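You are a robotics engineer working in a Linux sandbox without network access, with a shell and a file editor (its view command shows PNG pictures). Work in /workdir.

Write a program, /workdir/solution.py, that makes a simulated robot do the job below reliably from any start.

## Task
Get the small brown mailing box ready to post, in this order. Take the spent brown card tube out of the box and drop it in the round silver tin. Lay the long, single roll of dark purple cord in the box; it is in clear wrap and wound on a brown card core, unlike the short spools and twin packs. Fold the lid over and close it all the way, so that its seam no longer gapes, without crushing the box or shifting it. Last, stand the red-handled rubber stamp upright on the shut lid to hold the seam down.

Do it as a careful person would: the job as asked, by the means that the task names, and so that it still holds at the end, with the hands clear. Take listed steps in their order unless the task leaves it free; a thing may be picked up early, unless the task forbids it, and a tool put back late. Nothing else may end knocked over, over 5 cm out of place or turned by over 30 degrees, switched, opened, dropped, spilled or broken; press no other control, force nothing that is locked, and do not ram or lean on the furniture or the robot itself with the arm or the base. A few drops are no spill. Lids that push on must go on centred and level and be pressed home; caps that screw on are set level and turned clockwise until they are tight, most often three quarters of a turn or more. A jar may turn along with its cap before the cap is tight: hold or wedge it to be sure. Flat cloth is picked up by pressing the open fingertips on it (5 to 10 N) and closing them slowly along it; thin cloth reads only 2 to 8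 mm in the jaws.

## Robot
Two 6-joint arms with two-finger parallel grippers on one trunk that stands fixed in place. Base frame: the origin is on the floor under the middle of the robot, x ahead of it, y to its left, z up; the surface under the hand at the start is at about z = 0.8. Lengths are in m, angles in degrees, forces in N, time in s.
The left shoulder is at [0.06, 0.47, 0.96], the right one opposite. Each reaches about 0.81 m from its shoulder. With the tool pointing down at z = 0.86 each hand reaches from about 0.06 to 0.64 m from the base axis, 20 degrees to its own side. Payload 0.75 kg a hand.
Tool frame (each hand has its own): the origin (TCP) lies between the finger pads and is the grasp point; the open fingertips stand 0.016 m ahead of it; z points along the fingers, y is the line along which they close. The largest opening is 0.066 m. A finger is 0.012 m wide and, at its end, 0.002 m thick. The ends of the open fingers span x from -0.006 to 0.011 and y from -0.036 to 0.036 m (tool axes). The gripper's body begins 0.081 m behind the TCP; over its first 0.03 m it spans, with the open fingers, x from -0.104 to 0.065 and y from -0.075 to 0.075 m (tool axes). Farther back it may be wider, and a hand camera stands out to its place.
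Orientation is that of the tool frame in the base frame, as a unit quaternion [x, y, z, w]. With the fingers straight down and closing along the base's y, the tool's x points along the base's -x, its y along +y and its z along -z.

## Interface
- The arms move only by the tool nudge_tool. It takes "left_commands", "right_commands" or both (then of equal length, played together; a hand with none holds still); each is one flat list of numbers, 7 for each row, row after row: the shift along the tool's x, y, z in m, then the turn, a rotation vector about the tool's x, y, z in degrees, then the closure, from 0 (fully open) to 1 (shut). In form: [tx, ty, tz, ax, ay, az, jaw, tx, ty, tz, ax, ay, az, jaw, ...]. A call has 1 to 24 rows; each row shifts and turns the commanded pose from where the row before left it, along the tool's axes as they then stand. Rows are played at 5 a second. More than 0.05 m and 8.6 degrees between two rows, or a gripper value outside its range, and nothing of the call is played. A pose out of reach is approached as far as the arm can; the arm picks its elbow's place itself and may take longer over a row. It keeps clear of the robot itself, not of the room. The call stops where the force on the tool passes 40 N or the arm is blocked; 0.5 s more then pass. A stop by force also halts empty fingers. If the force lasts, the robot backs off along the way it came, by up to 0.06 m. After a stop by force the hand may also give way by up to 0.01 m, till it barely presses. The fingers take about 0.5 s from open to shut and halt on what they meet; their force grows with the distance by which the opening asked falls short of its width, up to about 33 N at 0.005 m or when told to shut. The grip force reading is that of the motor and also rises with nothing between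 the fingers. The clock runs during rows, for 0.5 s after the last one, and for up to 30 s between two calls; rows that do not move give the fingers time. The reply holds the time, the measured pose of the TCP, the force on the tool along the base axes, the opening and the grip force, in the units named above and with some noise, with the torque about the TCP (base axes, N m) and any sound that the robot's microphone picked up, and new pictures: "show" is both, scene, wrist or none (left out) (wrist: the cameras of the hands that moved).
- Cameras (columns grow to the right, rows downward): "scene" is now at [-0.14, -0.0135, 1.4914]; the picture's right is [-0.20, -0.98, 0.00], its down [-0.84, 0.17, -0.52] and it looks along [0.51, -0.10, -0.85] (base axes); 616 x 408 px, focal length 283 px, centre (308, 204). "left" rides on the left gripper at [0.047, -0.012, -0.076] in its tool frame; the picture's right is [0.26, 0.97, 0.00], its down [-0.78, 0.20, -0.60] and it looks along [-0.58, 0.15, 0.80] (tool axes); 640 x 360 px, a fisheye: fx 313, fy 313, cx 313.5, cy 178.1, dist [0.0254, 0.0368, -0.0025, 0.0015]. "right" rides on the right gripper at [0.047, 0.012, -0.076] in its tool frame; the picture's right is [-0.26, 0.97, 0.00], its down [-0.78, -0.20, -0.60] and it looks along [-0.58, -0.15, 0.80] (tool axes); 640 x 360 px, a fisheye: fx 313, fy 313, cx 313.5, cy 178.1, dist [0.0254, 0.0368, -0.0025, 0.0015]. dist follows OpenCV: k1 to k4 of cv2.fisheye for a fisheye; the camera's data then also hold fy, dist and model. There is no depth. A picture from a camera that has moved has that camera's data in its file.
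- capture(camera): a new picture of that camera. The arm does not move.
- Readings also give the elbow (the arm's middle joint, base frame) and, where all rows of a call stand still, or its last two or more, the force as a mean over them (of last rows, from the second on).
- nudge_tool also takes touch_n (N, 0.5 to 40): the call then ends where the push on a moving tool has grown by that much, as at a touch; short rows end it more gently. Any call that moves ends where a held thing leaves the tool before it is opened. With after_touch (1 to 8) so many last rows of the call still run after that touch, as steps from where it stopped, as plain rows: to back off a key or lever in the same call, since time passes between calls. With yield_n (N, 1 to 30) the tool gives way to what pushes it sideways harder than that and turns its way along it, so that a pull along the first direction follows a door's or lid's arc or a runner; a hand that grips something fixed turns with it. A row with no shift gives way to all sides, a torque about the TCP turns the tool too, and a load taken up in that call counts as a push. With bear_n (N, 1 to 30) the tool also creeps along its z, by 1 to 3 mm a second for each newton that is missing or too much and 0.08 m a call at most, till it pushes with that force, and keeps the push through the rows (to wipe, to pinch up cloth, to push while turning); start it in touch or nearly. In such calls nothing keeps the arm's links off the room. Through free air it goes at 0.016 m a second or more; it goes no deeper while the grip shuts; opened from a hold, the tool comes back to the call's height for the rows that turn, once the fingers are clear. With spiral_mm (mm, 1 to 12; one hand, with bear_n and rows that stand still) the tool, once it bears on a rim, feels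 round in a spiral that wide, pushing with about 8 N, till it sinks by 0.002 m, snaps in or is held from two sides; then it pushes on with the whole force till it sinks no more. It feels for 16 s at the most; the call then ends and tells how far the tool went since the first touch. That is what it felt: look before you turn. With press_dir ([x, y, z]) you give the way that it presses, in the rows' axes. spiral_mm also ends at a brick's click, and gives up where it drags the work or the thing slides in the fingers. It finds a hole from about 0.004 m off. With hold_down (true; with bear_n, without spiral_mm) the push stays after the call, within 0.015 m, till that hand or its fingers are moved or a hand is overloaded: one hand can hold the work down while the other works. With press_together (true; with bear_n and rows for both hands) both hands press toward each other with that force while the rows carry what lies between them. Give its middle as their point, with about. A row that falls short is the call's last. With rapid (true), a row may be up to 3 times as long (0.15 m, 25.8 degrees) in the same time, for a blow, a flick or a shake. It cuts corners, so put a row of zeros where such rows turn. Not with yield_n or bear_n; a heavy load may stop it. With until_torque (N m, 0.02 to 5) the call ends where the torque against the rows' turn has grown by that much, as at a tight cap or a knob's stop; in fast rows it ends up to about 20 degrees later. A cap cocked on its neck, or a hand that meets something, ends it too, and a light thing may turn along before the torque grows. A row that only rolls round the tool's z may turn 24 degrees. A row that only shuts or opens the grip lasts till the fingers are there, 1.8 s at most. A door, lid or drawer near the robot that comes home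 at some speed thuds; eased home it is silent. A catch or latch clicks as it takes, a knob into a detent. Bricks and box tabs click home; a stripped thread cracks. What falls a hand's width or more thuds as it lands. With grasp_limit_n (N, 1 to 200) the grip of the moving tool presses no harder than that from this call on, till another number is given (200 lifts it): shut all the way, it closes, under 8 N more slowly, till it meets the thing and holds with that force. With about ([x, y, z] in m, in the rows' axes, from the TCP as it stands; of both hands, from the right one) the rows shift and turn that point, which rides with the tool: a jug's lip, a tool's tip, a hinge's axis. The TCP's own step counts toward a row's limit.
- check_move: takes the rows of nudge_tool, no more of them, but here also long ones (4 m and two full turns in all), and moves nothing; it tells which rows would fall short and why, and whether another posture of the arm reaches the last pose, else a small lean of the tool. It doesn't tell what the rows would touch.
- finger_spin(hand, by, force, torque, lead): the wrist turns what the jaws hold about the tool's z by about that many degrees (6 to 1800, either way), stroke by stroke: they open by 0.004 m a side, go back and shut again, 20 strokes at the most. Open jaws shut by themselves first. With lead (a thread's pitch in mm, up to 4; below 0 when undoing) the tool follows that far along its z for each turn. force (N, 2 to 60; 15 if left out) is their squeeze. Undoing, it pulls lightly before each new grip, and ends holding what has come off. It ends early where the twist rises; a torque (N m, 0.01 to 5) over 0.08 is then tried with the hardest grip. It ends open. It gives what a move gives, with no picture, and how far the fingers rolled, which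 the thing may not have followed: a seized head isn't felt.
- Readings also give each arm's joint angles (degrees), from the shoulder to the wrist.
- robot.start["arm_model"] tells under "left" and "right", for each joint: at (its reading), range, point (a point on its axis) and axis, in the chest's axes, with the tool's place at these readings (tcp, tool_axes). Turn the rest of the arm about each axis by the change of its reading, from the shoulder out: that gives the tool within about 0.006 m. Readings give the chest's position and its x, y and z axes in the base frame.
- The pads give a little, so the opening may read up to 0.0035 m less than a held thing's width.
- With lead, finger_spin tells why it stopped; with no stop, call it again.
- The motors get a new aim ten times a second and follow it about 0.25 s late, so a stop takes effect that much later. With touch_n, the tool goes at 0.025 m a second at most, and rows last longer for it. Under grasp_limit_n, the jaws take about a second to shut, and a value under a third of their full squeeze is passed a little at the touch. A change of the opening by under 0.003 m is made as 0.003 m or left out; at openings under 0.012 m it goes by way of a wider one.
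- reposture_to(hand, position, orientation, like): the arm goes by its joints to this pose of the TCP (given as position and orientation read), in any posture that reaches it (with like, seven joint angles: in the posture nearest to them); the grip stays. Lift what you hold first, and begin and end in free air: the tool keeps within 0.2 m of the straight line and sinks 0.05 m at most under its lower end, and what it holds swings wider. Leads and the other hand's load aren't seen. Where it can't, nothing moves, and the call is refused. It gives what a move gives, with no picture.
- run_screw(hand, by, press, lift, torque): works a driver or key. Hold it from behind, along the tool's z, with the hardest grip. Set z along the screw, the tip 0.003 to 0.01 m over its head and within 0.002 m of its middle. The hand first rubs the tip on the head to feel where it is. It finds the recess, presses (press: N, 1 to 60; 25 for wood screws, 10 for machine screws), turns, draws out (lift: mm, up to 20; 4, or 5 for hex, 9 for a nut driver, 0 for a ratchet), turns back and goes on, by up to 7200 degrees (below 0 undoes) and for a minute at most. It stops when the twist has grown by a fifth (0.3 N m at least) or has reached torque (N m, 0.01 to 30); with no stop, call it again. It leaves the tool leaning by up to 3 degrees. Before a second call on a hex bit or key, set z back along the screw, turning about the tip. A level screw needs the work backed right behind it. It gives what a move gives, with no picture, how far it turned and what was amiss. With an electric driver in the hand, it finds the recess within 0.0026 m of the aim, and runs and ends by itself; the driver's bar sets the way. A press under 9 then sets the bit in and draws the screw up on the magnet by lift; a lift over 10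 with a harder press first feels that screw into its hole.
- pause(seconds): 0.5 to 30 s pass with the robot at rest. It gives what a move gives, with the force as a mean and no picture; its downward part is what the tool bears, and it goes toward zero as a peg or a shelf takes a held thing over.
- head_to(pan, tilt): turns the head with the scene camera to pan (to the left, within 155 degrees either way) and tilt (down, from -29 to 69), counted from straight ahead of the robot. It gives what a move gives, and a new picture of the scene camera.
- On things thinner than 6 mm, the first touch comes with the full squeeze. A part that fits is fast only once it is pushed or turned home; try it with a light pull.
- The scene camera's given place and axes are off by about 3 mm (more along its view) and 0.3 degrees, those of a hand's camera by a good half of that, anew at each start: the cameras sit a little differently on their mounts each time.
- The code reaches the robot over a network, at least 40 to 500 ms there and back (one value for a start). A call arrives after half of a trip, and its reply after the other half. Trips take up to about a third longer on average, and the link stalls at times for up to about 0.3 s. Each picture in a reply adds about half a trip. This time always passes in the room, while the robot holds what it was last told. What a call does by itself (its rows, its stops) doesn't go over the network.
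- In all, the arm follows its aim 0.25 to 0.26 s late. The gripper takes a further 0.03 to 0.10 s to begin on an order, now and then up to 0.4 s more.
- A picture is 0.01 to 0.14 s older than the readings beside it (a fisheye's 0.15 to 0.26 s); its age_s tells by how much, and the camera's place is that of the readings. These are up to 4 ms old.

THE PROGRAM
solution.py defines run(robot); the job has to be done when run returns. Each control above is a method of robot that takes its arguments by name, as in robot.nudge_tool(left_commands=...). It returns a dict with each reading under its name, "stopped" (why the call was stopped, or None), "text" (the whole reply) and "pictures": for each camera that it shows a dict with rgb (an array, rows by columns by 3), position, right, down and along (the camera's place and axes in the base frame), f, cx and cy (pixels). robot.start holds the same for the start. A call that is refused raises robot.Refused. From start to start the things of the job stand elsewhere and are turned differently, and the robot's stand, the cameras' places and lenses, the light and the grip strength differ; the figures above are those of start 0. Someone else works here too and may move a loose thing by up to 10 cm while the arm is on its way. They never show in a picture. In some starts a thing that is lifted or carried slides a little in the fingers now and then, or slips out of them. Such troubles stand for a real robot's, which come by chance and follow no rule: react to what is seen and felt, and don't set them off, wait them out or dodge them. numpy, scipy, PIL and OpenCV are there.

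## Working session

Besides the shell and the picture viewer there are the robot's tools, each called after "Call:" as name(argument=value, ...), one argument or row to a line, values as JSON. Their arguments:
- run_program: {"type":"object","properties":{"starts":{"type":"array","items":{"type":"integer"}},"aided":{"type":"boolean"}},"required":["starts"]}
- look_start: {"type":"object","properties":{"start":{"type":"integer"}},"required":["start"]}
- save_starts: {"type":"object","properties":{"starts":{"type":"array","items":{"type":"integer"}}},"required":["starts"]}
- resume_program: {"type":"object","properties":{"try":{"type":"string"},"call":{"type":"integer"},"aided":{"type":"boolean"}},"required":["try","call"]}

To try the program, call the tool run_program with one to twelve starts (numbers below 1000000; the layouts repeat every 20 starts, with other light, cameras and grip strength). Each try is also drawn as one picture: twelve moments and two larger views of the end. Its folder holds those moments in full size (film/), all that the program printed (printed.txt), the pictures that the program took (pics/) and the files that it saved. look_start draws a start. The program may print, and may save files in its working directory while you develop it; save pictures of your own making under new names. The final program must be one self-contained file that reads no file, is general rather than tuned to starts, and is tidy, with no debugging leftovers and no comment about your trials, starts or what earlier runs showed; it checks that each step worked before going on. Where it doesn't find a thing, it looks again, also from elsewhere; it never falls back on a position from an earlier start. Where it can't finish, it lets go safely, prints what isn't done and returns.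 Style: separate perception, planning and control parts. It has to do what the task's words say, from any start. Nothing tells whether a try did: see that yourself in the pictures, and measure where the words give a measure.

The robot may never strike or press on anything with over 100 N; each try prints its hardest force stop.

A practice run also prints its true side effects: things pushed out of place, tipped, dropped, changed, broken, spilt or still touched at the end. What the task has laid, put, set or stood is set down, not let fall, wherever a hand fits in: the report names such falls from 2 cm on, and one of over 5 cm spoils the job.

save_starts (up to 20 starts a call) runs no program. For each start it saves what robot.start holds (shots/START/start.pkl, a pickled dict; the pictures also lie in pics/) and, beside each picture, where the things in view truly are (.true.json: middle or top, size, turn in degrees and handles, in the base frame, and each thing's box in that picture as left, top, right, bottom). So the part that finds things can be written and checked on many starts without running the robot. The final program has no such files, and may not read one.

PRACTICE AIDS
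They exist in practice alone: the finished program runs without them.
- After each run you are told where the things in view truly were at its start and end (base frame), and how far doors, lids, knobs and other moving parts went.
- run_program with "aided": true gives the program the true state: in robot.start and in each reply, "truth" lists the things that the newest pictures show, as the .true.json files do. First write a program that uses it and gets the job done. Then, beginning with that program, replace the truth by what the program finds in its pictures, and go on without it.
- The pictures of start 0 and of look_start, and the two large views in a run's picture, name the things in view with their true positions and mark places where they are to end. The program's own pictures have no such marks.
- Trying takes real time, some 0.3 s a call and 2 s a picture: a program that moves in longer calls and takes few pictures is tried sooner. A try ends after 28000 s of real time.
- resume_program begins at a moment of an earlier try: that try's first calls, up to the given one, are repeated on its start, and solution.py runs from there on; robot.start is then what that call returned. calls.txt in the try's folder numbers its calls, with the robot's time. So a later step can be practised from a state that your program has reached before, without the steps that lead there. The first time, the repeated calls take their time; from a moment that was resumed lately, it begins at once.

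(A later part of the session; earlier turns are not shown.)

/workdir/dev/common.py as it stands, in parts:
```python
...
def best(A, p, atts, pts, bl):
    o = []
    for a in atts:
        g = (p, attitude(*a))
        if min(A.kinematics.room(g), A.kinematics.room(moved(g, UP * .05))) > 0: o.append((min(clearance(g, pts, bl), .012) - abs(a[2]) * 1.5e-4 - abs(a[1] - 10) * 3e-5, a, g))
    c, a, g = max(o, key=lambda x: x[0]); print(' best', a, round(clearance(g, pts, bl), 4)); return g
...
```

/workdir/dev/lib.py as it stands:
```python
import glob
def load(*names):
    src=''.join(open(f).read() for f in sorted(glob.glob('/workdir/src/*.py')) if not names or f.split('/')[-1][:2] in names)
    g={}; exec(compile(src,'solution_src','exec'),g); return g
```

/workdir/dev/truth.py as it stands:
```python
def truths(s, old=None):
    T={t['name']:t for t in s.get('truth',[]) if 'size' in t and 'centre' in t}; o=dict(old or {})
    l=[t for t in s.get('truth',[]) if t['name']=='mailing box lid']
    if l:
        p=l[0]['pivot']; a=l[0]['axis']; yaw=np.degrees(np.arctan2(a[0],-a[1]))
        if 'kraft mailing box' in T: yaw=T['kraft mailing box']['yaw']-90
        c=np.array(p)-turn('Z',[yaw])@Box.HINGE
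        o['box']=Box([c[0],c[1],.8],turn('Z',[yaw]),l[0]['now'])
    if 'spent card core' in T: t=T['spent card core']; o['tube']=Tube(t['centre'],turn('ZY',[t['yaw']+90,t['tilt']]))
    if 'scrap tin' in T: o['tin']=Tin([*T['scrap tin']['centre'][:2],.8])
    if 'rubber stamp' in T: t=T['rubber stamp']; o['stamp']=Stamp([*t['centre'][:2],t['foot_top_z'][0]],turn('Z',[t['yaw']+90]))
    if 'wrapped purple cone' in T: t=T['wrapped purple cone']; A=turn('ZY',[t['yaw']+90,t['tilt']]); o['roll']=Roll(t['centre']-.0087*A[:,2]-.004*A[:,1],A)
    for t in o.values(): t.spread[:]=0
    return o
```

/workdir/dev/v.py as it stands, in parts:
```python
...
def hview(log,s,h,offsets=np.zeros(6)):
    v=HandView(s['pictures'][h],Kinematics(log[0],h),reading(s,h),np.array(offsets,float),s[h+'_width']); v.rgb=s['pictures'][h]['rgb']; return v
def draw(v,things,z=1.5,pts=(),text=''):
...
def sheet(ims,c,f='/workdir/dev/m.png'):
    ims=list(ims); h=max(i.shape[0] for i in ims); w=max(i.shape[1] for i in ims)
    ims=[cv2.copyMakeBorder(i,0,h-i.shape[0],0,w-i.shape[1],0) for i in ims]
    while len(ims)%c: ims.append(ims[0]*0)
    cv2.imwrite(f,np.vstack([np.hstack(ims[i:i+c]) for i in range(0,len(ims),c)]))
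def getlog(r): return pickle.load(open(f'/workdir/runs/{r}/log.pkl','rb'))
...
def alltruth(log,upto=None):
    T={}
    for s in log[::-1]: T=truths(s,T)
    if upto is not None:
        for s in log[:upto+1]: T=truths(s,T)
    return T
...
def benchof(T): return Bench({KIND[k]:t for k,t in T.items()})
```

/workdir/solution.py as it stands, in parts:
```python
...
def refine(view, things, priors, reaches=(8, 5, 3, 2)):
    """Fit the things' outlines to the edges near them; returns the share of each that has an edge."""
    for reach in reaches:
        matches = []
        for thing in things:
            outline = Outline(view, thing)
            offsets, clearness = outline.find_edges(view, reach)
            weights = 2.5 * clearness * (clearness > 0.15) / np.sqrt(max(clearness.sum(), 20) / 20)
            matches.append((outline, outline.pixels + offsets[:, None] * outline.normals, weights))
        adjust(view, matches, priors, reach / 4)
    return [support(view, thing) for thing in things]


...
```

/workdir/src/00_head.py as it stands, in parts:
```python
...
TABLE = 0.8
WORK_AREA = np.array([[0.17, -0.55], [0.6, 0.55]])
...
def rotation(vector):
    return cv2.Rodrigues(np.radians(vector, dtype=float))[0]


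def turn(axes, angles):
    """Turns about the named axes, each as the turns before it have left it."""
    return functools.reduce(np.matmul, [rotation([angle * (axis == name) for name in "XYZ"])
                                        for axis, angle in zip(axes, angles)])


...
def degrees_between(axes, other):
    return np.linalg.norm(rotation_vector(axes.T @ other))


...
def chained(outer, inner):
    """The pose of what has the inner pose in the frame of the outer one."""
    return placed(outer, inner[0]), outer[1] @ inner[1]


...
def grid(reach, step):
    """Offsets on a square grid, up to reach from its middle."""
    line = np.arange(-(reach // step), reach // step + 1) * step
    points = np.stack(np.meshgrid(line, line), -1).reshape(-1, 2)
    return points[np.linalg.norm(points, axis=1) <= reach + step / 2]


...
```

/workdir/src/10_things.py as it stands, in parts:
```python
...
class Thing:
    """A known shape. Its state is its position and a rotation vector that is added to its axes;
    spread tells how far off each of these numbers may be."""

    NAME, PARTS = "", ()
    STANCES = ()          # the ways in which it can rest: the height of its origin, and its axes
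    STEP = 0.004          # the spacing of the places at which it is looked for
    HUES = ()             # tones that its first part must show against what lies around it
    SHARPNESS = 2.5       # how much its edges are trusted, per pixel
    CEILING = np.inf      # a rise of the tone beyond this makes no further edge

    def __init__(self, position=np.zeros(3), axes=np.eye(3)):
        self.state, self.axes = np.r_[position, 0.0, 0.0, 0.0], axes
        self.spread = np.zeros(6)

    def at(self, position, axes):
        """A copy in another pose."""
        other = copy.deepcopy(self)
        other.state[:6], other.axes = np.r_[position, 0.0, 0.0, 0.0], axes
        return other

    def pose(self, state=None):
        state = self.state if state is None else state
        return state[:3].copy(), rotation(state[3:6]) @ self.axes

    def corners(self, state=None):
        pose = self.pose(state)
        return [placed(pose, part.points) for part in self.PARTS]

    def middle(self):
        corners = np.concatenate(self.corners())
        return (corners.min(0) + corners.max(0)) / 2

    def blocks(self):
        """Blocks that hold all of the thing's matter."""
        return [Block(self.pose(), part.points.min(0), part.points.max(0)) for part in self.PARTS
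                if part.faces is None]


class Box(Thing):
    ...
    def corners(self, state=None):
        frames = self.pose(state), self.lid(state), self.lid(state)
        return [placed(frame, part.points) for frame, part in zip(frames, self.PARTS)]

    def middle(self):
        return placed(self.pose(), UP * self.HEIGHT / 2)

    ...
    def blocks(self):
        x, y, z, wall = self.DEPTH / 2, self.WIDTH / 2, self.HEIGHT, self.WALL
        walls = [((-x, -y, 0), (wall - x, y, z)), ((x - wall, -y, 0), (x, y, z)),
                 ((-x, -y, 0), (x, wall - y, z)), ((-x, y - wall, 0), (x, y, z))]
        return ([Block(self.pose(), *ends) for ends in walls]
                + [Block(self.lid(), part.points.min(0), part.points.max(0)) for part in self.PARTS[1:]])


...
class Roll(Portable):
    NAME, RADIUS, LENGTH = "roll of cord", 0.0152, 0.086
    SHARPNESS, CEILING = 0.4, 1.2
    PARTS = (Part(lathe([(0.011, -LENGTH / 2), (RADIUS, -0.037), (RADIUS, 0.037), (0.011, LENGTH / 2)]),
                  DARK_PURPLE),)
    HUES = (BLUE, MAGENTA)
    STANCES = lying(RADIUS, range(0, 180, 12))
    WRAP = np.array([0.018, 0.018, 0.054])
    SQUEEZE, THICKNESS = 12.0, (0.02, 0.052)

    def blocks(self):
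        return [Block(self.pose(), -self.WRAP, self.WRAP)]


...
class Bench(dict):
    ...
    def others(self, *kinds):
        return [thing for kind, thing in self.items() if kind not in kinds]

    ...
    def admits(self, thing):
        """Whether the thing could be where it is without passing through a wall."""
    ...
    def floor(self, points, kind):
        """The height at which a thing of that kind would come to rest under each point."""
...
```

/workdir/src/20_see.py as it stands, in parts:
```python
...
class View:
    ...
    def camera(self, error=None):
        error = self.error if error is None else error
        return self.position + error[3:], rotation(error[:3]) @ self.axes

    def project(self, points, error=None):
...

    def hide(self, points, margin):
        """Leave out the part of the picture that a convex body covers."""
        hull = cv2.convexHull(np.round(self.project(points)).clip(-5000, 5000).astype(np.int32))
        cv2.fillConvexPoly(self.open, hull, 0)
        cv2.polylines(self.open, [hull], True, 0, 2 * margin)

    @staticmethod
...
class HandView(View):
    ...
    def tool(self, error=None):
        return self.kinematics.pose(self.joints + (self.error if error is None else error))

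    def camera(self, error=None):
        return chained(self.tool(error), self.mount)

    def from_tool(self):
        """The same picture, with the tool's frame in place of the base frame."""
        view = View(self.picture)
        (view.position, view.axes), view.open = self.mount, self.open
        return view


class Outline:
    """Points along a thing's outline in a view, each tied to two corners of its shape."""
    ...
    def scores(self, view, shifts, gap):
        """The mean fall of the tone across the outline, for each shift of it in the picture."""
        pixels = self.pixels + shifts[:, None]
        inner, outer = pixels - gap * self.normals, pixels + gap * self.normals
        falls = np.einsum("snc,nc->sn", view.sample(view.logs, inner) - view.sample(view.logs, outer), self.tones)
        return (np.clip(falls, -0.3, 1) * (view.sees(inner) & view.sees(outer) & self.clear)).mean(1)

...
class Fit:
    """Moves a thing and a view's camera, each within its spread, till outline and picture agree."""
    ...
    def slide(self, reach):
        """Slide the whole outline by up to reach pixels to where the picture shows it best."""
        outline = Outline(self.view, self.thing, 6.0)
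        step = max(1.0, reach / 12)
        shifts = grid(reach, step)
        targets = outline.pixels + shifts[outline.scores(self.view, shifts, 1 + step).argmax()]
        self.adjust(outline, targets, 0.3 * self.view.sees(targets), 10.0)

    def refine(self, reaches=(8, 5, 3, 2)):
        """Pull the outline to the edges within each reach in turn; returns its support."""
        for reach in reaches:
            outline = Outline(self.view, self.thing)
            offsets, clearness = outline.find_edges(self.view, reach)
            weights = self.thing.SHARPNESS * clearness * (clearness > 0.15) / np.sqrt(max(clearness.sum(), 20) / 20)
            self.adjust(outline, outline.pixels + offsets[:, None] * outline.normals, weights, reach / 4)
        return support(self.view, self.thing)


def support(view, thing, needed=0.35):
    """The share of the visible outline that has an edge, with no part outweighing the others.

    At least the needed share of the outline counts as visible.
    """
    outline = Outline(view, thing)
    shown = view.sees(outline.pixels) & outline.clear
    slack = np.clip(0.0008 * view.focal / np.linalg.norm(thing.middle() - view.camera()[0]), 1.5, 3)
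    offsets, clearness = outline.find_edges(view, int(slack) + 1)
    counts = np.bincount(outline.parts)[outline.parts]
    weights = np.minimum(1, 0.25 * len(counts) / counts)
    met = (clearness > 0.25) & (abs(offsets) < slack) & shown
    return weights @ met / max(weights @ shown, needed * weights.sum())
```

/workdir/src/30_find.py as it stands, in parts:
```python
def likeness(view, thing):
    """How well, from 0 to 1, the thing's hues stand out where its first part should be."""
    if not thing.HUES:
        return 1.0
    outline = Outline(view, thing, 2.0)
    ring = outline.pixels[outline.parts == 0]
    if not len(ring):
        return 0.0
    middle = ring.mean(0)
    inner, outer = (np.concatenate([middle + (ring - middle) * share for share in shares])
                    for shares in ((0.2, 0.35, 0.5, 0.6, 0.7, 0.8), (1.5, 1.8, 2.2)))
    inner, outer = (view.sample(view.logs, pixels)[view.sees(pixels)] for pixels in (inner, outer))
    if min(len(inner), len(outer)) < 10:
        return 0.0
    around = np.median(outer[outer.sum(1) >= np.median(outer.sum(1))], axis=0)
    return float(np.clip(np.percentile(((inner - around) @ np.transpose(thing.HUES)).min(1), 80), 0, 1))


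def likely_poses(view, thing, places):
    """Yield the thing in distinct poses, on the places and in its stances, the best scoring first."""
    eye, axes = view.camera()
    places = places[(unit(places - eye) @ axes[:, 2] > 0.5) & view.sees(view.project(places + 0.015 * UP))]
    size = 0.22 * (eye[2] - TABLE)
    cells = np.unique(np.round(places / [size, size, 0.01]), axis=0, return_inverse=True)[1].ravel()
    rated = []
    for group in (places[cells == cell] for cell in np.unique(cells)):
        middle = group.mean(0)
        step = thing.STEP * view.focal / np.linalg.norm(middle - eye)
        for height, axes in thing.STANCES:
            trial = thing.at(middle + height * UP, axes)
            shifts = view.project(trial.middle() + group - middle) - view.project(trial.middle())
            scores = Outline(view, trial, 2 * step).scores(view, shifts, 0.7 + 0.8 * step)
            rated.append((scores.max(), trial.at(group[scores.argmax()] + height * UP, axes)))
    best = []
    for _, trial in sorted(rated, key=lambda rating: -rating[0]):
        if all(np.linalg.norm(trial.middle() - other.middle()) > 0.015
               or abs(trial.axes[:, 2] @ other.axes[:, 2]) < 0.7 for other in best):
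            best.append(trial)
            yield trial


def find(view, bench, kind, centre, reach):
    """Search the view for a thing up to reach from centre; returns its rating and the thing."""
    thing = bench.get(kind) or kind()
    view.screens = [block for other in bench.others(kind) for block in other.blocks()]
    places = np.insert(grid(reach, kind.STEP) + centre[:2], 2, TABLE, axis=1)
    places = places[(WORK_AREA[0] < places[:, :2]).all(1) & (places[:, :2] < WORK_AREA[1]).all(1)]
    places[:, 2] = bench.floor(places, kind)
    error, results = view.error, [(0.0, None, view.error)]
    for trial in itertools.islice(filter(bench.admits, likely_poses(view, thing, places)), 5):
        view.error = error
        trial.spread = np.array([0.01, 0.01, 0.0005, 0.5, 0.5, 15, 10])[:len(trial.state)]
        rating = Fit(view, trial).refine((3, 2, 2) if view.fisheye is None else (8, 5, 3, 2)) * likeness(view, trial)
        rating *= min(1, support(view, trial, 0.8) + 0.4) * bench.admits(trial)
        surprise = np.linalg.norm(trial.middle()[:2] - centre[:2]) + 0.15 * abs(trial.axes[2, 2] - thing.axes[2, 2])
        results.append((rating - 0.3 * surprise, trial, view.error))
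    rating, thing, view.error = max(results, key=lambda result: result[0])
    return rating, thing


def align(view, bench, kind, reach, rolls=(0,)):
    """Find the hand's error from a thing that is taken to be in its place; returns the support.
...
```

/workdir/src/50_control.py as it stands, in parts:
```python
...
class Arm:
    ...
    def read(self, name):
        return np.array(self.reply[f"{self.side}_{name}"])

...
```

View /workdir/dev/m.png

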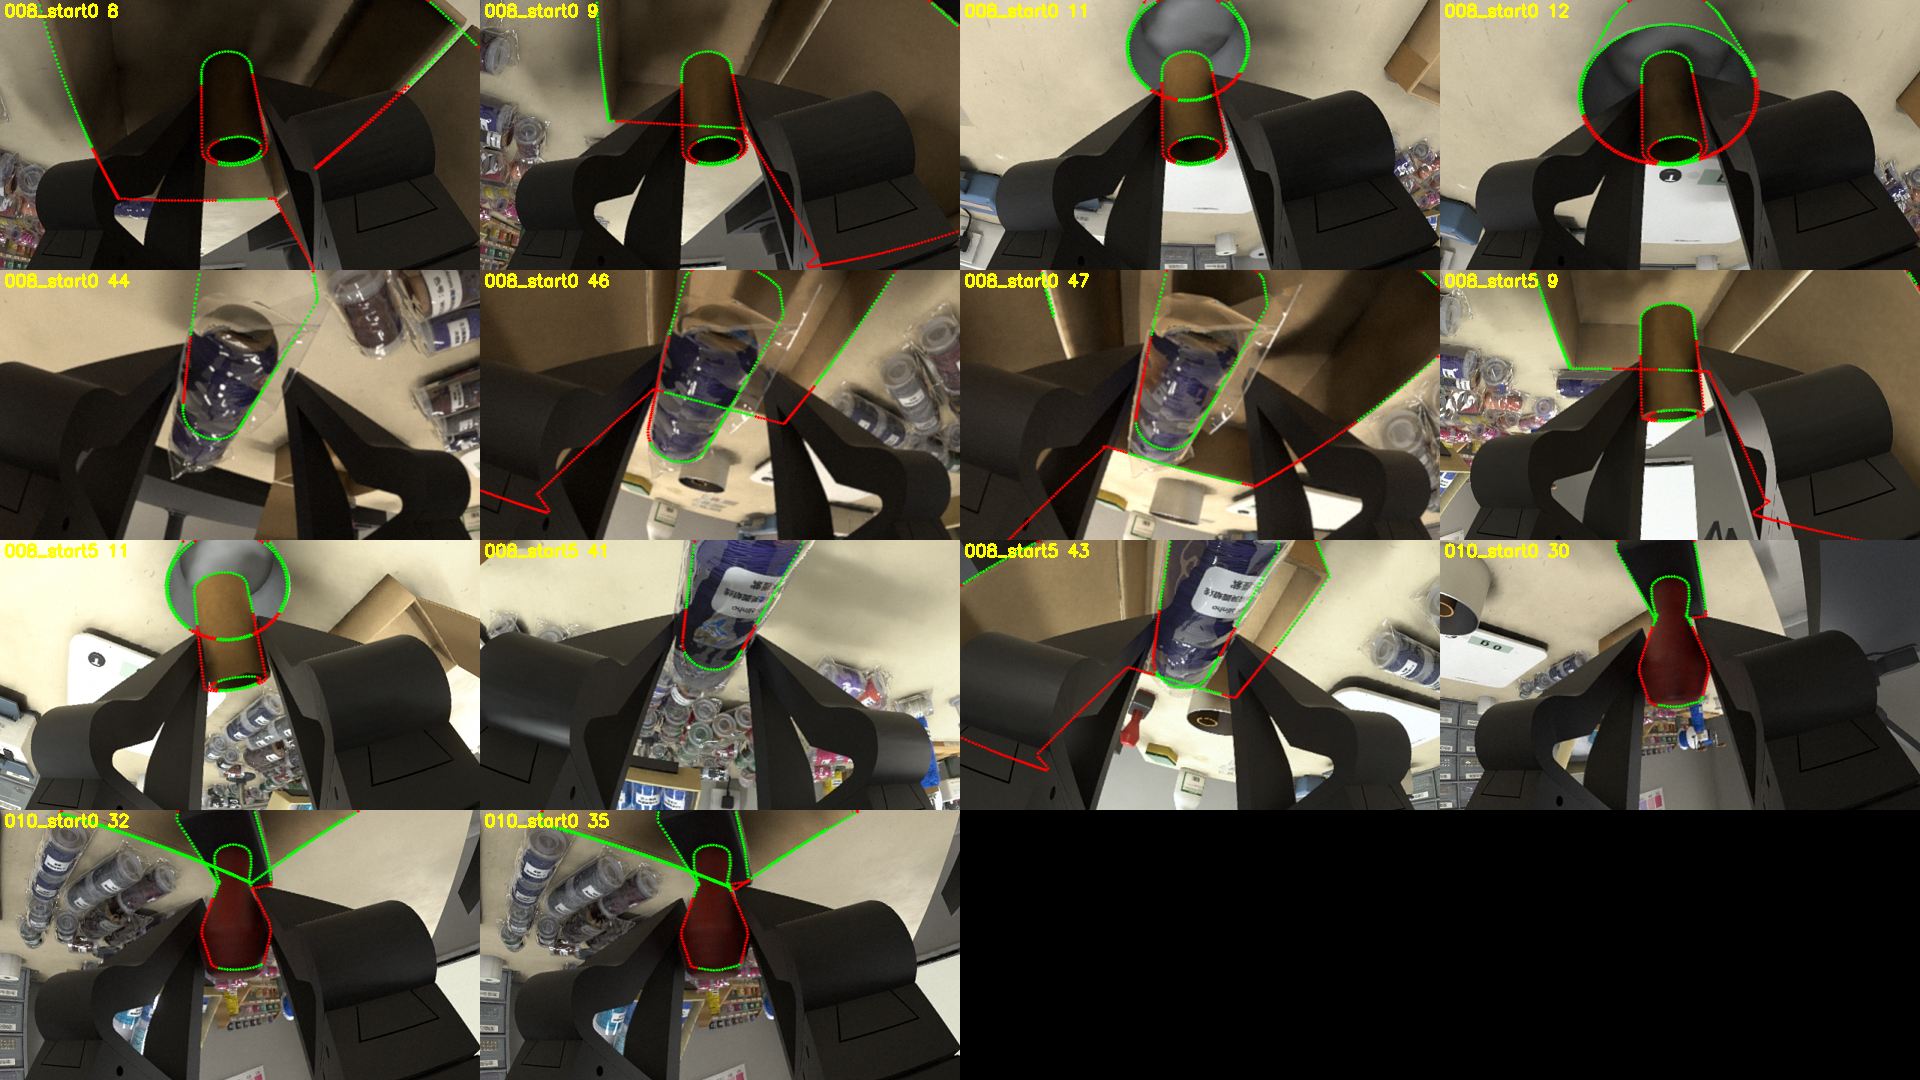

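```bash
cd /workdir/dev; cat > f7.py <<'E'
from v import *
log=getlog('008_start0'); v=hview(log,log[27],'left'); v.spread=np.array([1.5,1.5,2,2,2,4.]); align(v,benchof(alltruth(log,27)),Box,36,(-8,-4,0,4,8)); e=v.error; ims=[]
for i in (36,38,41,44,47,52):
    s=log[i]; t=[t for t in s['truth'] if t['name']=='wrapped purple cone'][0]; v=hview(log,s,'left',e); print(i,v.tool()[0].round(3),s['left_width'],t['centre'],t['yaw'],t['tilt'],t['foot_top_z'])
    A=turn('ZY',[t['yaw']+90,t['tilt']]); c=np.array(t['centre'])
    ims.append(draw(v,[Roll(c,A)],1,pts=[c,c+.054*A[:,2],c-.054*A[:,2]],text=str(i)))
sheet(ims,3)
E
python3 f7.py
```

```text
36 [0.357 0.174 0.945] 0.0658 [0.444, 0.176, 0.815] -90.0 91 [0.798, 0.833]
38 [0.438 0.175 0.857] 0.0658 [0.497, 0.198, 0.812] 103.0 91 [0.785, 0.839]
41 [0.514 0.2   0.85 ] 0.0658 [0.497, 0.198, 0.812] 103.0 91 [0.785, 0.839]
44 [0.502 0.201 0.867] 0.0429 [0.497, 0.2, 0.863] 104.0 92 [0.835, 0.89]
47 [ 0.406 -0.     0.832] 0.0428 [0.405, -0.008, 0.827] 177.0 93 [0.798, 0.856]
52 [0.416 0.123 0.952] 0.0658 [0.402, -0.008, 0.817] 177.0 91 [0.793, 0.842]
```

View /workdir/dev/m.png

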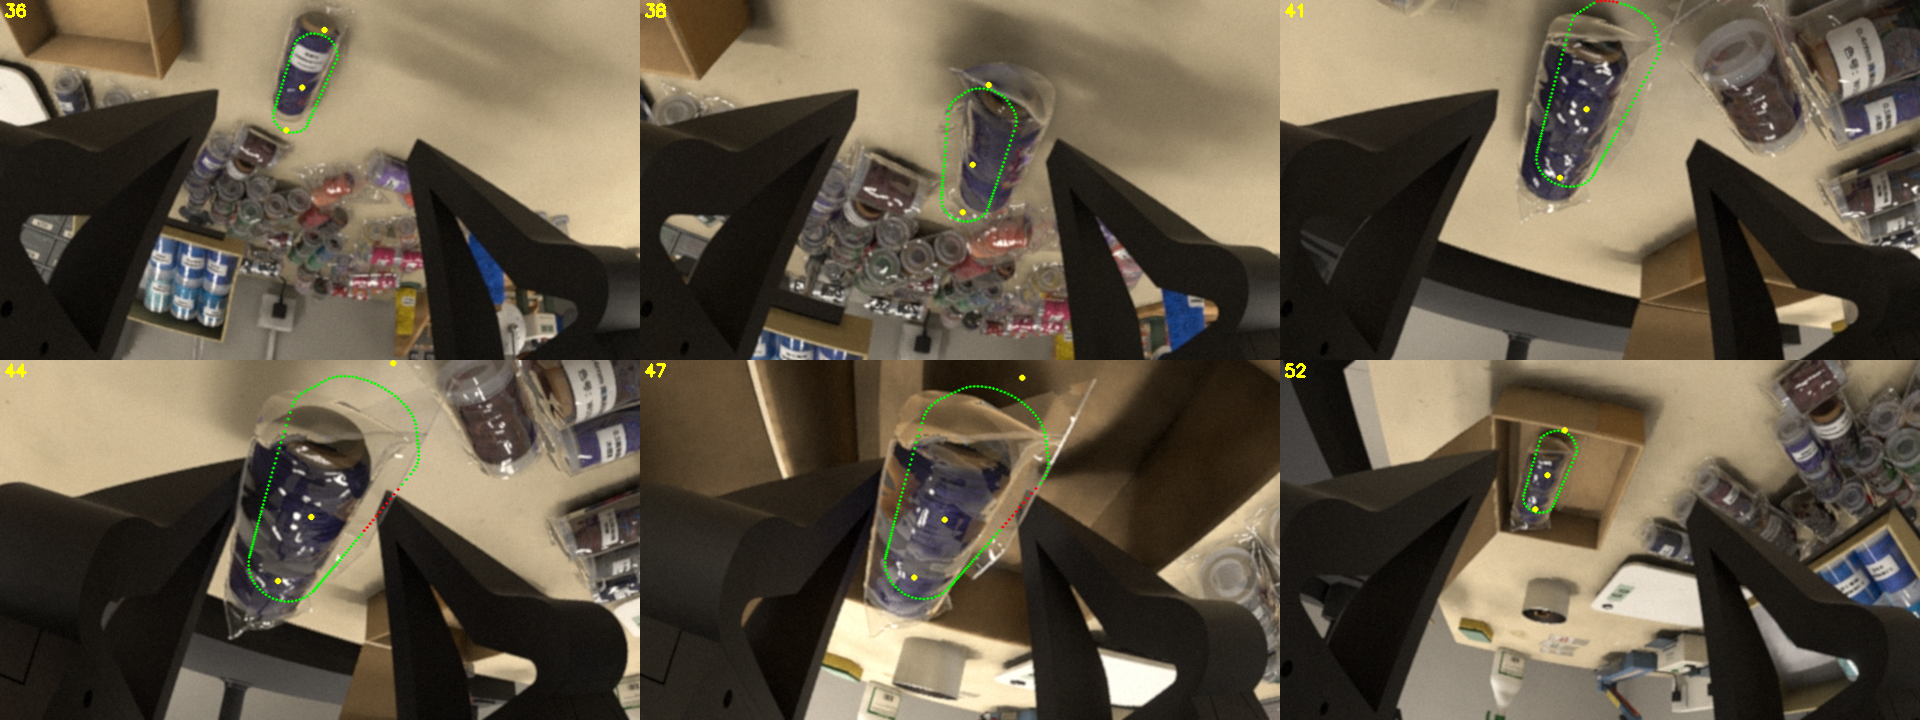

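```bash
cd /workdir/dev; cat > f8.py <<'E'
from v import *
import lib
G=Outline.scores.__globals__
items=[]
for r,c,ids in (('011_start3',5,None),('011_start8',5,None),('011_start17',5,None),('008_start0',27,(36,38,41,52)),('008_start5',27,(36,38))):
    log=getlog(r); v=hview(log,log[c],'left'); v.spread=np.array([1.5,1.5,2,2,2,4.]); align(v,benchof(alltruth(log,c)),Box,36,(-8,-4,0,4,8)); e=v.error
    for i in ids or [i for i,s in enumerate(log) if i>c and 'left' in s['pictures']]:
        T=alltruth(log,i); t=T['roll']
        if r=='008_start0' and i>36: t.state[:3]+=2*(.0087*t.axes[:,2]); 
        items.append((hview(log,log[i],'left',e),t,benchof(T)))
base=Outline.scores
for tone,gaps in (((-.75,-.75,.55,.5),(1,)),((-.75,-.75,.55,.5),(.5,1,1.7)),((-.65,-.65,.9,.35),(.5,1,1.7)),((-.65,-.65,.9,.6),(.5,1,1.7)),((-.55,-.55,1,.25),(.5,1,1.7)),((-.75,-.75,.55,1.),(.5,1,1.7))):
    Roll.PARTS=(Roll.PARTS[0]._replace(tone=np.array(tone[:3])/tone[3]),)
    Outline.scores=lambda s,v,sh,gap: np.mean([base(s,v,sh,gap*k) for k in gaps],0)
    E=[];S=[]
    for v,t,B in items:
        v.screens=[b for o in B.others(Roll) for b in o.blocks()]
        places=np.insert(grid(.06,.003)+t.state[:2]+[.011,.013],2,TABLE,axis=1); places[:,2]=B.floor(places,Roll)
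        u=next(likely_poses(v,t,places)); E.append((u.middle()-t.middle())[:2]*1e3); st=.004*v.focal/np.linalg.norm(u.middle()-v.camera()[0]); S.append(Outline(v,u).scores(v,np.zeros((1,2)),.7+.8*st)[0])
    E=np.array(E).round().astype(int); print(tone,gaps,'rms',np.sqrt((E**2).mean(0)).round(1),'score',np.percentile(S,[0,10,50]).round(2)); print('  ',' '.join('%d,%d'%tuple(x) for x in E))
E
python3 f8.py
```

```text
(-0.75, -0.75, 0.55, 0.5) (1,) rms [ 7.1 11.6] score [0.41 0.55 0.74]
   -4,-2 -1,-2 8,-5 5,7 -1,10 -4,1 -7,1 -4,1 2,-2 2,-2 -7,1 -7,4 -4,1 5,-5 2,13 -1,4 -16,4 -7,4 -4,1 2,4 -4,-8 -4,-8 8,-8 5,-8 5,7 -4,-5 -22,-8 -7,-8 2,-8 -7,-8 -10,-2 -7,1 -4,1 2,61 5,-5 14,-2
(-0.75, -0.75, 0.55, 0.5) (0.5, 1, 1.7) rms [13.3  9.2] score [0.25 0.51 0.7 ]
   -4,-2 59,-8 5,-2 2,7 -1,7 -4,1 -7,1 -4,-2 2,-2 2,-2 -7,1 -10,1 -4,1 5,-5 -1,13 -7,4 -19,4 -7,4 -4,1 2,4 -4,-8 -7,-8 8,-8 5,7 2,10 -4,-5 -22,-8 -7,-8 5,-8 -4,-8 -10,-2 -7,4 -13,-2 29,-44 8,-5 8,-2
(-0.65, -0.65, 0.9, 0.35) (0.5, 1, 1.7) rms [7.6 5.8] score [0.42 0.5  0.64]
   -1,-2 2,-2 5,-2 8,-11 2,-2 -4,1 -7,1 11,1 2,1 2,1 -4,1 -7,4 5,1 5,-5 -4,10 -1,4 -19,4 -7,4 -4,4 2,4 -1,-8 -7,-8 8,-8 2,-5 2,-2 -4,-5 -16,-8 -7,-8 5,-5 -4,-8 -10,-2 -10,1 -13,-2 2,19 17,-5 8,-2
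(-0.65, -0.65, 0.9, 0.6) (0.5, 1, 1.7) rms [7.7 5.3] score [0.34 0.37 0.51]
   -1,-2 2,-2 5,-2 -1,-2 -4,-5 -4,1 17,-2 11,1 2,1 2,1 -4,1 2,4 -1,1 5,-5 -7,10 -4,4 -19,4 -7,4 -4,4 2,4 -1,-8 -1,-8 8,-8 2,-5 2,-2 -4,-5 -16,-8 -1,-8 5,-5 -4,-8 -10,-2 11,10 -16,-2 -4,-11 11,-5 11,-2
(-0.55, -0.55, 1, 0.25) (0.5, 1, 1.7) rms [7.4 6. ] score [0.49 0.51 0.6 ]
   -1,1 -1,1 5,-2 -4,-2 -1,-2 -4,1 17,-2 8,1 2,1 5,1 -1,4 2,4 5,1 5,-5 -1,1 -1,4 -19,4 11,4 -4,4 2,4 -1,-8 -1,-8 8,-8 2,-5 -4,-2 8,-5 -1,-8 -1,-8 5,-5 -4,-8 -7,-2 11,10 -13,1 2,-23 17,-5 11,-2
(-0.75, -0.75, 0.55, 1.0) (0.5, 1, 1.7) rms [13.8  9. ] score [0.13 0.33 0.52]
   -1,-2 59,-8 5,-2 2,7 -4,7 -4,1 26,-2 -4,-2 2,1 2,1 -4,1 -7,4 -4,1 5,-2 -7,10 -4,4 -19,4 -7,4 -4,4 2,4 -1,-8 -7,-8 2,-8 5,7 2,-2 -4,-5 -19,-8 -7,-8 5,-8 -4,-8 -10,-2 -7,4 -16,-2 29,-44 8,-5 11,-2
```

```bash
cd /workdir; python3 - <<'E'
s=open('src/10_things.py').read()
s=s.replace('''    SHARPNESS = 2.5       # how much its edges are trusted, per pixel
''','''    GRAIN = 0.0           # finer detail than this only disturbs the fit of its outline
''').replace("SHARPNESS, CEILING = 0.4, 1.2","GRAIN, CEILING = 0.002, 1.2")
open('src/10_things.py','w').write(s)
s=open('src/20_see.py').read()
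s=s.replace("weights = self.thing.SHARPNESS * clearness *","weights = 2.5 * clearness *")
s=s.replace('''    def hide(self''','''    def suited_to(self, thing, others=()):
        """A copy that is no finer than the thing's grain, and in which the others hide what is behind them."""
        view = copy.copy(self)
        view.screens = [block for other in others for block in other.blocks()]
        scale = np.linalg.norm(thing.middle() - self.camera()[0]) / max(self.focal * thing.GRAIN, 1e-9)
        if scale < 1:
            colour, unhidden = (cv2.resize(image.astype(np.float32), None, None, scale, scale, cv2.INTER_AREA)
                                for image in (self.colour, self.open))
            view.colour, view.open = cv2.GaussianBlur(colour, (0, 0), 0.7), np.uint8(unhidden > 0.99)
            view.logs = np.log(view.colour + 8)
            view.focal, view.centre = self.focal * scale, (self.centre + 0.5) * scale - 0.5
        return view

    def pixels_per_metre(self, point):
        return self.focal / np.linalg.norm(point - self.camera()[0])

    def hide(self''')
s=s.replace("np.clip(0.0008 * view.focal / np.linalg.norm(thing.middle() - view.camera()[0]), 1.5, 3)","np.clip(0.0008 * view.pixels_per_metre(thing.middle()), 1.5, 3)")
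s=s.replace('''        """Slide the whole outline by up to reach pixels to where the picture shows it best."""
        outline = Outline(self.view, self.thing, 6.0)
''','''        """Slide the whole outline, by up to reach at the thing, to where the picture shows it best."""
        outline = Outline(self.view, self.thing, 5.0)
        reach *= self.view.pixels_per_metre(self.thing.middle())
''')
s=s.replace('''    def refine(self, reaches=(8, 5, 3, 2)):
        """Pull the outline to the edges within each reach in turn; returns its support."""
        for reach in reaches:
''','''    def refine(self):
        """Pull the outline to the edges within an ever smaller reach; returns its support."""
        widest = np.clip(0.007 * self.view.pixels_per_metre(self.thing.middle()), 3, 10)
        for reach in np.round(np.geomspace(widest, 2, 5)):
''')
open('src/20_see.py','w').write(s)
s=open('src/30_find.py').read()
s=s.replace("step = thing.STEP * view.focal / np.linalg.norm(middle - eye)","step = thing.STEP * view.pixels_per_metre(middle)")
s=s[:s.index('def find(')]+'''def best_sighting(sightings):
    return max(sightings, key=lambda sighting: sighting.rating, default=Sighting(0.0, None, None))


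def find(view, bench, kind, centre, reach):
    """Search the view for a thing of that kind up to reach from centre."""
    thing = bench.get(kind) or kind(centre)
    view = view.suited_to(thing, bench.others(kind))
    places = np.insert(grid(reach, kind.STEP) + centre[:2], 2, TABLE, axis=1)
    places = places[(WORK_AREA[0] < places[:, :2]).all(1) & (places[:, :2] < WORK_AREA[1]).all(1)]
    places[:, 2] = bench.floor(places, kind)
    error, sightings = view.error, []
    for trial in list(itertools.islice(filter(bench.admits, likely_poses(view, thing, places)), 6)):
        view.error = error
        trial.spread = np.array([0.01, 0.01, 0.0005, 0.5, 0.5, 15, 10])[:len(trial.state)]
        rating = Fit(view, trial).refine() * likeness(view, trial) * bench.admits(trial)
        rating *= min(1, support(view, trial, 0.8) + 0.4)
        surprise = np.linalg.norm(trial.middle()[:2] - centre[:2]) + 0.15 * abs(trial.axes[2, 2] - thing.axes[2, 2])
        sightings.append(Sighting(rating - 0.3 * surprise, trial, view.error))
    return best_sighting(sightings)


def align(view, bench, kind, reach, rolls=(0,)):
    """Find the hand's error from a thing that is taken to be in its place.

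    The thing may seem to lie up to reach off, and the hand may be rolled by any of rolls.
    """
    view = view.suited_to(bench[kind], bench.others(kind))
    error, sightings = view.error, []
    for roll in rolls:
        view.error, trial = error, copy.deepcopy(bench[kind])
        trial.spread = np.array([0.001, 0.001, 0, 0, 0, 2, 3])[:len(trial.state)]
        fit = Fit(view, trial)
        view.error = error + np.eye(6)[5] * roll
        fit.slide(reach)
        sightings.append(Sighting(fit.refine(), trial, view.error))
    return best_sighting(sightings)


def find_in_hand(view, load):
    """Fit the load, whose pose is given in the tool frame, to its hand's view."""
    view, sightings = view.from_tool().suited_to(load), []
    for pitch, shift in itertools.product((0, -15, 15, -35, 35), (0, -0.015, 0.015)):
        trial = load.at(*chained((np.array([shift, 0, 0]), rotation([0, pitch, 0])), load.pose()))
        trial.spread = np.array([0.008, 0.002, 0.004, 2, 6, 4])
        fit = Fit(view, trial)
        fit.slide(0.006)
        rating = fit.refine()
        surprise = degrees_between(trial.pose()[1], load.pose()[1]) / 300
        sightings.append(Sighting(rating - surprise - 4 * np.linalg.norm(trial.middle() - load.middle()), trial, None))
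    return best_sighting(sightings)


'''
s='''# How sure the sighting is (from 0 to 1), the thing as seen, and the view's error that goes with it.
Sighting = namedtuple("Sighting", "rating thing error")


'''+s
open('src/30_find.py','w').write(s)
E
cd dev; cat >> v.py <<'E'
def cal(log,c,h):
    v=hview(log,log[c],h); v.spread=np.array([1.5,1.5,2,2,2,4.]); return align(v,benchof(alltruth(log,c)),Box,.03,(-8,-4,0,4,8)).error
E
cat > f8.py <<'E'
from v import *
items=[]
for r,c,ids in (('011_start3',5,None),('011_start8',5,None),('011_start17',5,None),('008_start0',27,(36,38,41,52)),('008_start5',27,(36,38))):
    log=getlog(r); e=cal(log,c,'left')
    for i in ids or [i for i,s in enumerate(log) if i>c and 'left' in s['pictures']]:
        T=alltruth(log,i); t=T['roll']
        if r=='008_start0' and i>36: t.state[:3]+=2*(.0087*t.axes[:,2]); 
        items.append((hview(log,log[i],'left',e),t,benchof(T)))
for grain,ceil,tone in ((.002,1.2,(-.75,-.75,.55,.5)),(.002,9,(-.75,-.75,.55,.5)),(.003,1.2,(-.75,-.75,.55,.5)),(.003,9,(-.75,-.75,.55,.5)),(.002,1.5,(-.65,-.65,.9,.35)),(.003,9,(-.65,-.65,.9,.35))):
    Roll.PARTS=(Roll.PARTS[0]._replace(tone=np.array(tone[:3])/tone[3]),); Roll.GRAIN=grain; Roll.CEILING=ceil
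    E=[];S=[]
    for v,t,B in items:
        v.spread=np.array([.2,.2,.2,.3,.3,.3]); q,u,e=find(v,B,Roll,t.state[:3]+[.011,.013,0],.07); E.append((u.middle()-t.middle())[:2]*1e3); S.append(q)
    E=np.array(E).round().astype(int); print(grain,ceil,tone,'rms',np.sqrt((E**2).mean(0)).round(1),'score',np.percentile(S,[0,10,50]).round(2)); print('  ',' '.join('%d,%d'%tuple(x) for x in E))
E
python3 f8.py
```

```text
0.002 1.2 (-0.75, -0.75, 0.55, 0.5) rms [10.5  6.5] score [0.42 0.64 0.87]
   -3,-1 -2,-1 1,-3 2,4 -2,9 -6,0 -13,1 -3,-1 -2,-1 6,-2 -2,2 -2,2 1,-2 3,-8 -3,17 -4,3 -12,4 -3,2 -1,2 1,2 -6,-7 -7,-8 0,-8 6,-15 0,-5 -6,-7 -20,-8 52,-12 6,-8 -2,-9 -6,-3 -4,4 -7,-1 -2,12 3,-4 9,-2
0.002 9 (-0.75, -0.75, 0.55, 0.5) rms [6.7 6.9] score [0.59 0.65 0.86]
   -3,-1 -2,-1 1,-3 1,4 -3,13 -5,0 -10,0 -2,-1 0,-2 1,-1 -2,1 -2,2 2,-2 -1,15 -5,17 -4,3 -12,4 -2,2 0,2 1,2 -6,-7 -7,-8 -2,-8 5,-15 -1,9 2,-6 -19,-8 18,-10 6,-9 -3,-9 -5,-3 13,8 -6,0 -2,-6 4,-4 13,-2
0.003 1.2 (-0.75, -0.75, 0.55, 0.5) rms [20.1  9.6] score [0.4  0.64 0.87]
   -3,0 -3,-1 -1,-2 -1,-4 -2,14 -3,0 -12,1 58,-5 10,-2 -3,-1 -2,2 -4,2 0,0 -13,17 27,-10 -7,2 -9,4 55,-1 -2,2 -5,3 -6,-7 56,-12 -2,-8 2,-9 1,-42 -3,-7 -15,-9 54,-12 5,-8 -5,-8 -8,-1 13,8 12,8 -3,-4 3,-3 8,-1
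0.003 9 (-0.75, -0.75, 0.55, 0.5) rms [24.  7.] score [0.44 0.67 0.87]
   -2,-1 61,-7 14,-6 1,-9 -3,14 -3,0 -13,0 61,-6 10,-2 3,-2 -2,2 -3,2 1,-2 -2,8 27,-11 -5,2 38,-1 55,-2 9,2 -4,3 -5,-7 59,-13 12,-11 5,-14 9,-11 10,-5 -20,-8 54,-12 6,-9 -1,-9 -7,-2 13,8 -6,-1 -3,-4 4,-4 7,-2
0.002 1.5 (-0.65, -0.65, 0.9, 0.35) rms [12.8  6.1] score [0.46 0.68 0.82]
   0,-2 0,-2 4,-5 3,2 -2,-3 0,1 -11,1 23,-2 8,-2 1,-1 -2,1 -1,1 3,-2 0,13 -4,1 8,5 -11,4 22,2 1,2 0,2 -3,-7 -5,-8 -1,-8 6,-15 -1,-3 4,-5 -19,-8 58,-12 6,-8 -1,-9 -6,-3 20,10 -5,0 -3,12 7,-5 11,-2
0.003 9 (-0.65, -0.65, 0.9, 0.35) rms [18.5  6.6] score [0.58 0.67 0.87]
   -3,-1 -3,-1 3,-4 6,-13 -1,6 9,4 -13,1 60,-5 10,-2 2,-1 -1,1 -3,2 -2,0 -3,8 -2,8 10,4 -14,4 55,-1 -18,3 -3,3 -4,-7 -5,-8 8,-11 6,-15 -2,-2 10,-5 -21,-8 57,-12 5,-9 -1,-9 -7,-2 20,12 -3,1 -3,-10 8,-5 9,-2
```

```bash
cd /workdir; python3 - <<'E'
s=open('src/30_find.py').read()
a=s.index('def likeness'); b=s.index('def likely_poses')
s=s[:a]+'''def likeness(view, thing):
    """How well, from 0 to 1, the thing's hues show within its outline and stay within it."""
    if not thing.HUES:
        return 1.0
    outside = np.ones_like(view.open)
    cv2.fillConvexPoly(outside, view.hull(np.concatenate(thing.corners())), 0)
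    gaps = cv2.distanceTransform(outside, cv2.DIST_L2, 3) / view.pixels_per_metre(thing.middle())
    inner, outer = (view.logs[zone & (view.open > 0)] for zone in (gaps < 0.001, (0.003 < gaps) & (gaps < 0.022)))
    if min(len(inner), len(outer)) < 10:
        return 0.0
    around = np.median(outer[outer.sum(1) >= np.median(outer.sum(1))], axis=0)
    inner, outer = (((logs - around) @ np.transpose(thing.HUES)).min(1).clip(0, 1) for logs in (inner, outer))
    kept, spilt = (inner > 0.75).sum(), (outer > 0.75).sum()
    return np.percentile(inner, 85) * kept / (kept + 2 * spilt + 1)


'''+s[b:]
s=s.replace("        rating = fit.refine()\n        surprise = degrees","        rating = fit.refine() * likeness(view, trial)\n        surprise = degrees")
open('src/30_find.py','w').write(s)
s=open('src/20_see.py').read()
s=s.replace('''    def hide(self, points, margin):
        """Leave out the part of the picture that a convex body covers."""
        hull = cv2.convexHull(np.round(self.project(points)).clip(-5000, 5000).astype(np.int32))
        cv2.fillConvexPoly(self.open, hull, 0)
        cv2.polylines(self.open, [hull], True, 0, 2 * margin)
''','''    def hull(self, points):
        return cv2.convexHull(np.round(self.project(points)).clip(-5000, 5000).astype(np.int32))

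    def hide(self, points, margin):
        """Leave out the part of the picture that a convex body covers."""
        cv2.fillConvexPoly(self.open, self.hull(points), 0)
        cv2.polylines(self.open, [self.hull(points)], True, 0, 2 * margin)
''')
open('src/20_see.py','w').write(s)
E
cd dev; python3 - <<'E'
s=open('f8.py').read()
a=s.index('for grain'); b=s.index('\n',a)
s=s[:a]+"for grain,ceil,tone in ((.002,1.2,(-.75,-.75,.55,.5)),(.002,9,(-.75,-.75,.55,.5)),(.0014,1.2,(-.75,-.75,.55,.5)),(.0014,9,(-.75,-.75,.55,.5)),(.0014,1.5,(-.7,-.7,.75,.4)),(.002,9,(-.7,-.7,.75,.4))):"+s[b:]
open('f8.py','w').write(s)
E
python3 f8.py
```

```text
0.002 1.2 (-0.75, -0.75, 0.55, 0.5) rms [6.1 6.4] score [0.27 0.6  0.9 ]
   -3,-1 -2,-1 1,-3 2,-11 -2,9 -6,0 -14,1 -3,-1 -2,-1 6,-2 -2,2 -2,2 1,-2 3,-8 -3,17 -4,3 -12,4 -3,2 -1,2 1,2 -6,-7 -7,-8 0,-8 6,-15 0,-5 -6,-7 -20,-8 -8,-8 6,-8 -2,-9 -6,-3 -4,4 -7,-1 -2,-6 3,-4 9,-2
0.002 9 (-0.75, -0.75, 0.55, 0.5) rms [6.7 6.5] score [0.51 0.6  0.86]
   -3,-1 -2,-1 1,-3 1,4 -3,13 -5,0 -10,0 -2,-1 0,-2 1,-1 -2,1 -2,2 2,-2 2,-8 -5,17 -4,2 -12,4 -2,2 0,2 1,2 -6,-7 -7,-8 -2,-8 5,-15 0,-6 2,-6 -19,-8 18,-10 6,-9 -2,-9 -5,-3 13,8 -6,0 -2,-6 4,-4 13,-2
0.0014 1.2 (-0.75, -0.75, 0.55, 0.5) rms [6.  5.7] score [0.43 0.55 0.85]
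   -2,-1 -1,-1 1,-4 2,4 -2,-3 -5,0 -14,1 -2,-1 -3,-1 1,-1 -1,1 0,1 2,-2 4,-10 -2,13 -3,3 -11,4 -2,2 0,2 0,2 -6,-7 -6,-8 -2,-8 5,-14 -1,-3 9,-6 -20,-8 -8,-7 -6,-7 -3,-8 -4,-3 11,8 -5,0 -1,-8 4,-4 4,-2
0.0014 9 (-0.75, -0.75, 0.55, 0.5) rms [5.1 5.7] score [0.44 0.5  0.83]
   -2,-1 -1,-1 3,-5 1,4 -2,6 -3,0 -9,0 -2,-1 -2,-2 1,-1 -1,2 0,1 2,-2 4,-10 -2,13 -4,3 -10,4 -1,2 0,2 1,2 -5,-7 -6,-8 -2,-8 4,-14 -1,-4 0,-7 -20,-8 -8,-7 6,-9 -3,-8 -4,-3 -1,4 -3,1 -2,-6 4,-4 6,-2
0.0014 1.5 (-0.7, -0.7, 0.75, 0.4) rms [5.1 5.5] score [0.44 0.52 0.82]
   -2,-1 -1,-1 3,-5 3,4 -2,-3 -3,0 -12,1 -1,-1 -1,-1 -1,-1 -1,1 0,1 5,-3 4,-10 -2,12 -3,3 -11,4 -1,2 0,2 1,2 -5,-7 -6,-8 -1,-8 5,-15 -2,-2 1,-7 -16,-8 -8,-7 -6,-7 -4,-8 -4,-3 -3,5 -5,0 -2,-5 4,-4 5,-2
0.002 9 (-0.7, -0.7, 0.75, 0.4) rms [6.6 6.5] score [0.52 0.62 0.86]
   -2,-1 -2,-1 2,-4 1,4 -2,6 -4,0 -10,0 -2,-1 9,-2 1,-1 -1,1 -1,1 1,-2 3,-9 -5,17 -5,2 -10,4 -2,2 0,2 1,2 -5,-7 -6,-8 -2,-8 5,-15 0,-6 3,-5 -19,-8 -7,-8 7,-9 0,-9 -5,-3 21,10 -6,0 -6,-12 5,-4 9,-2
```

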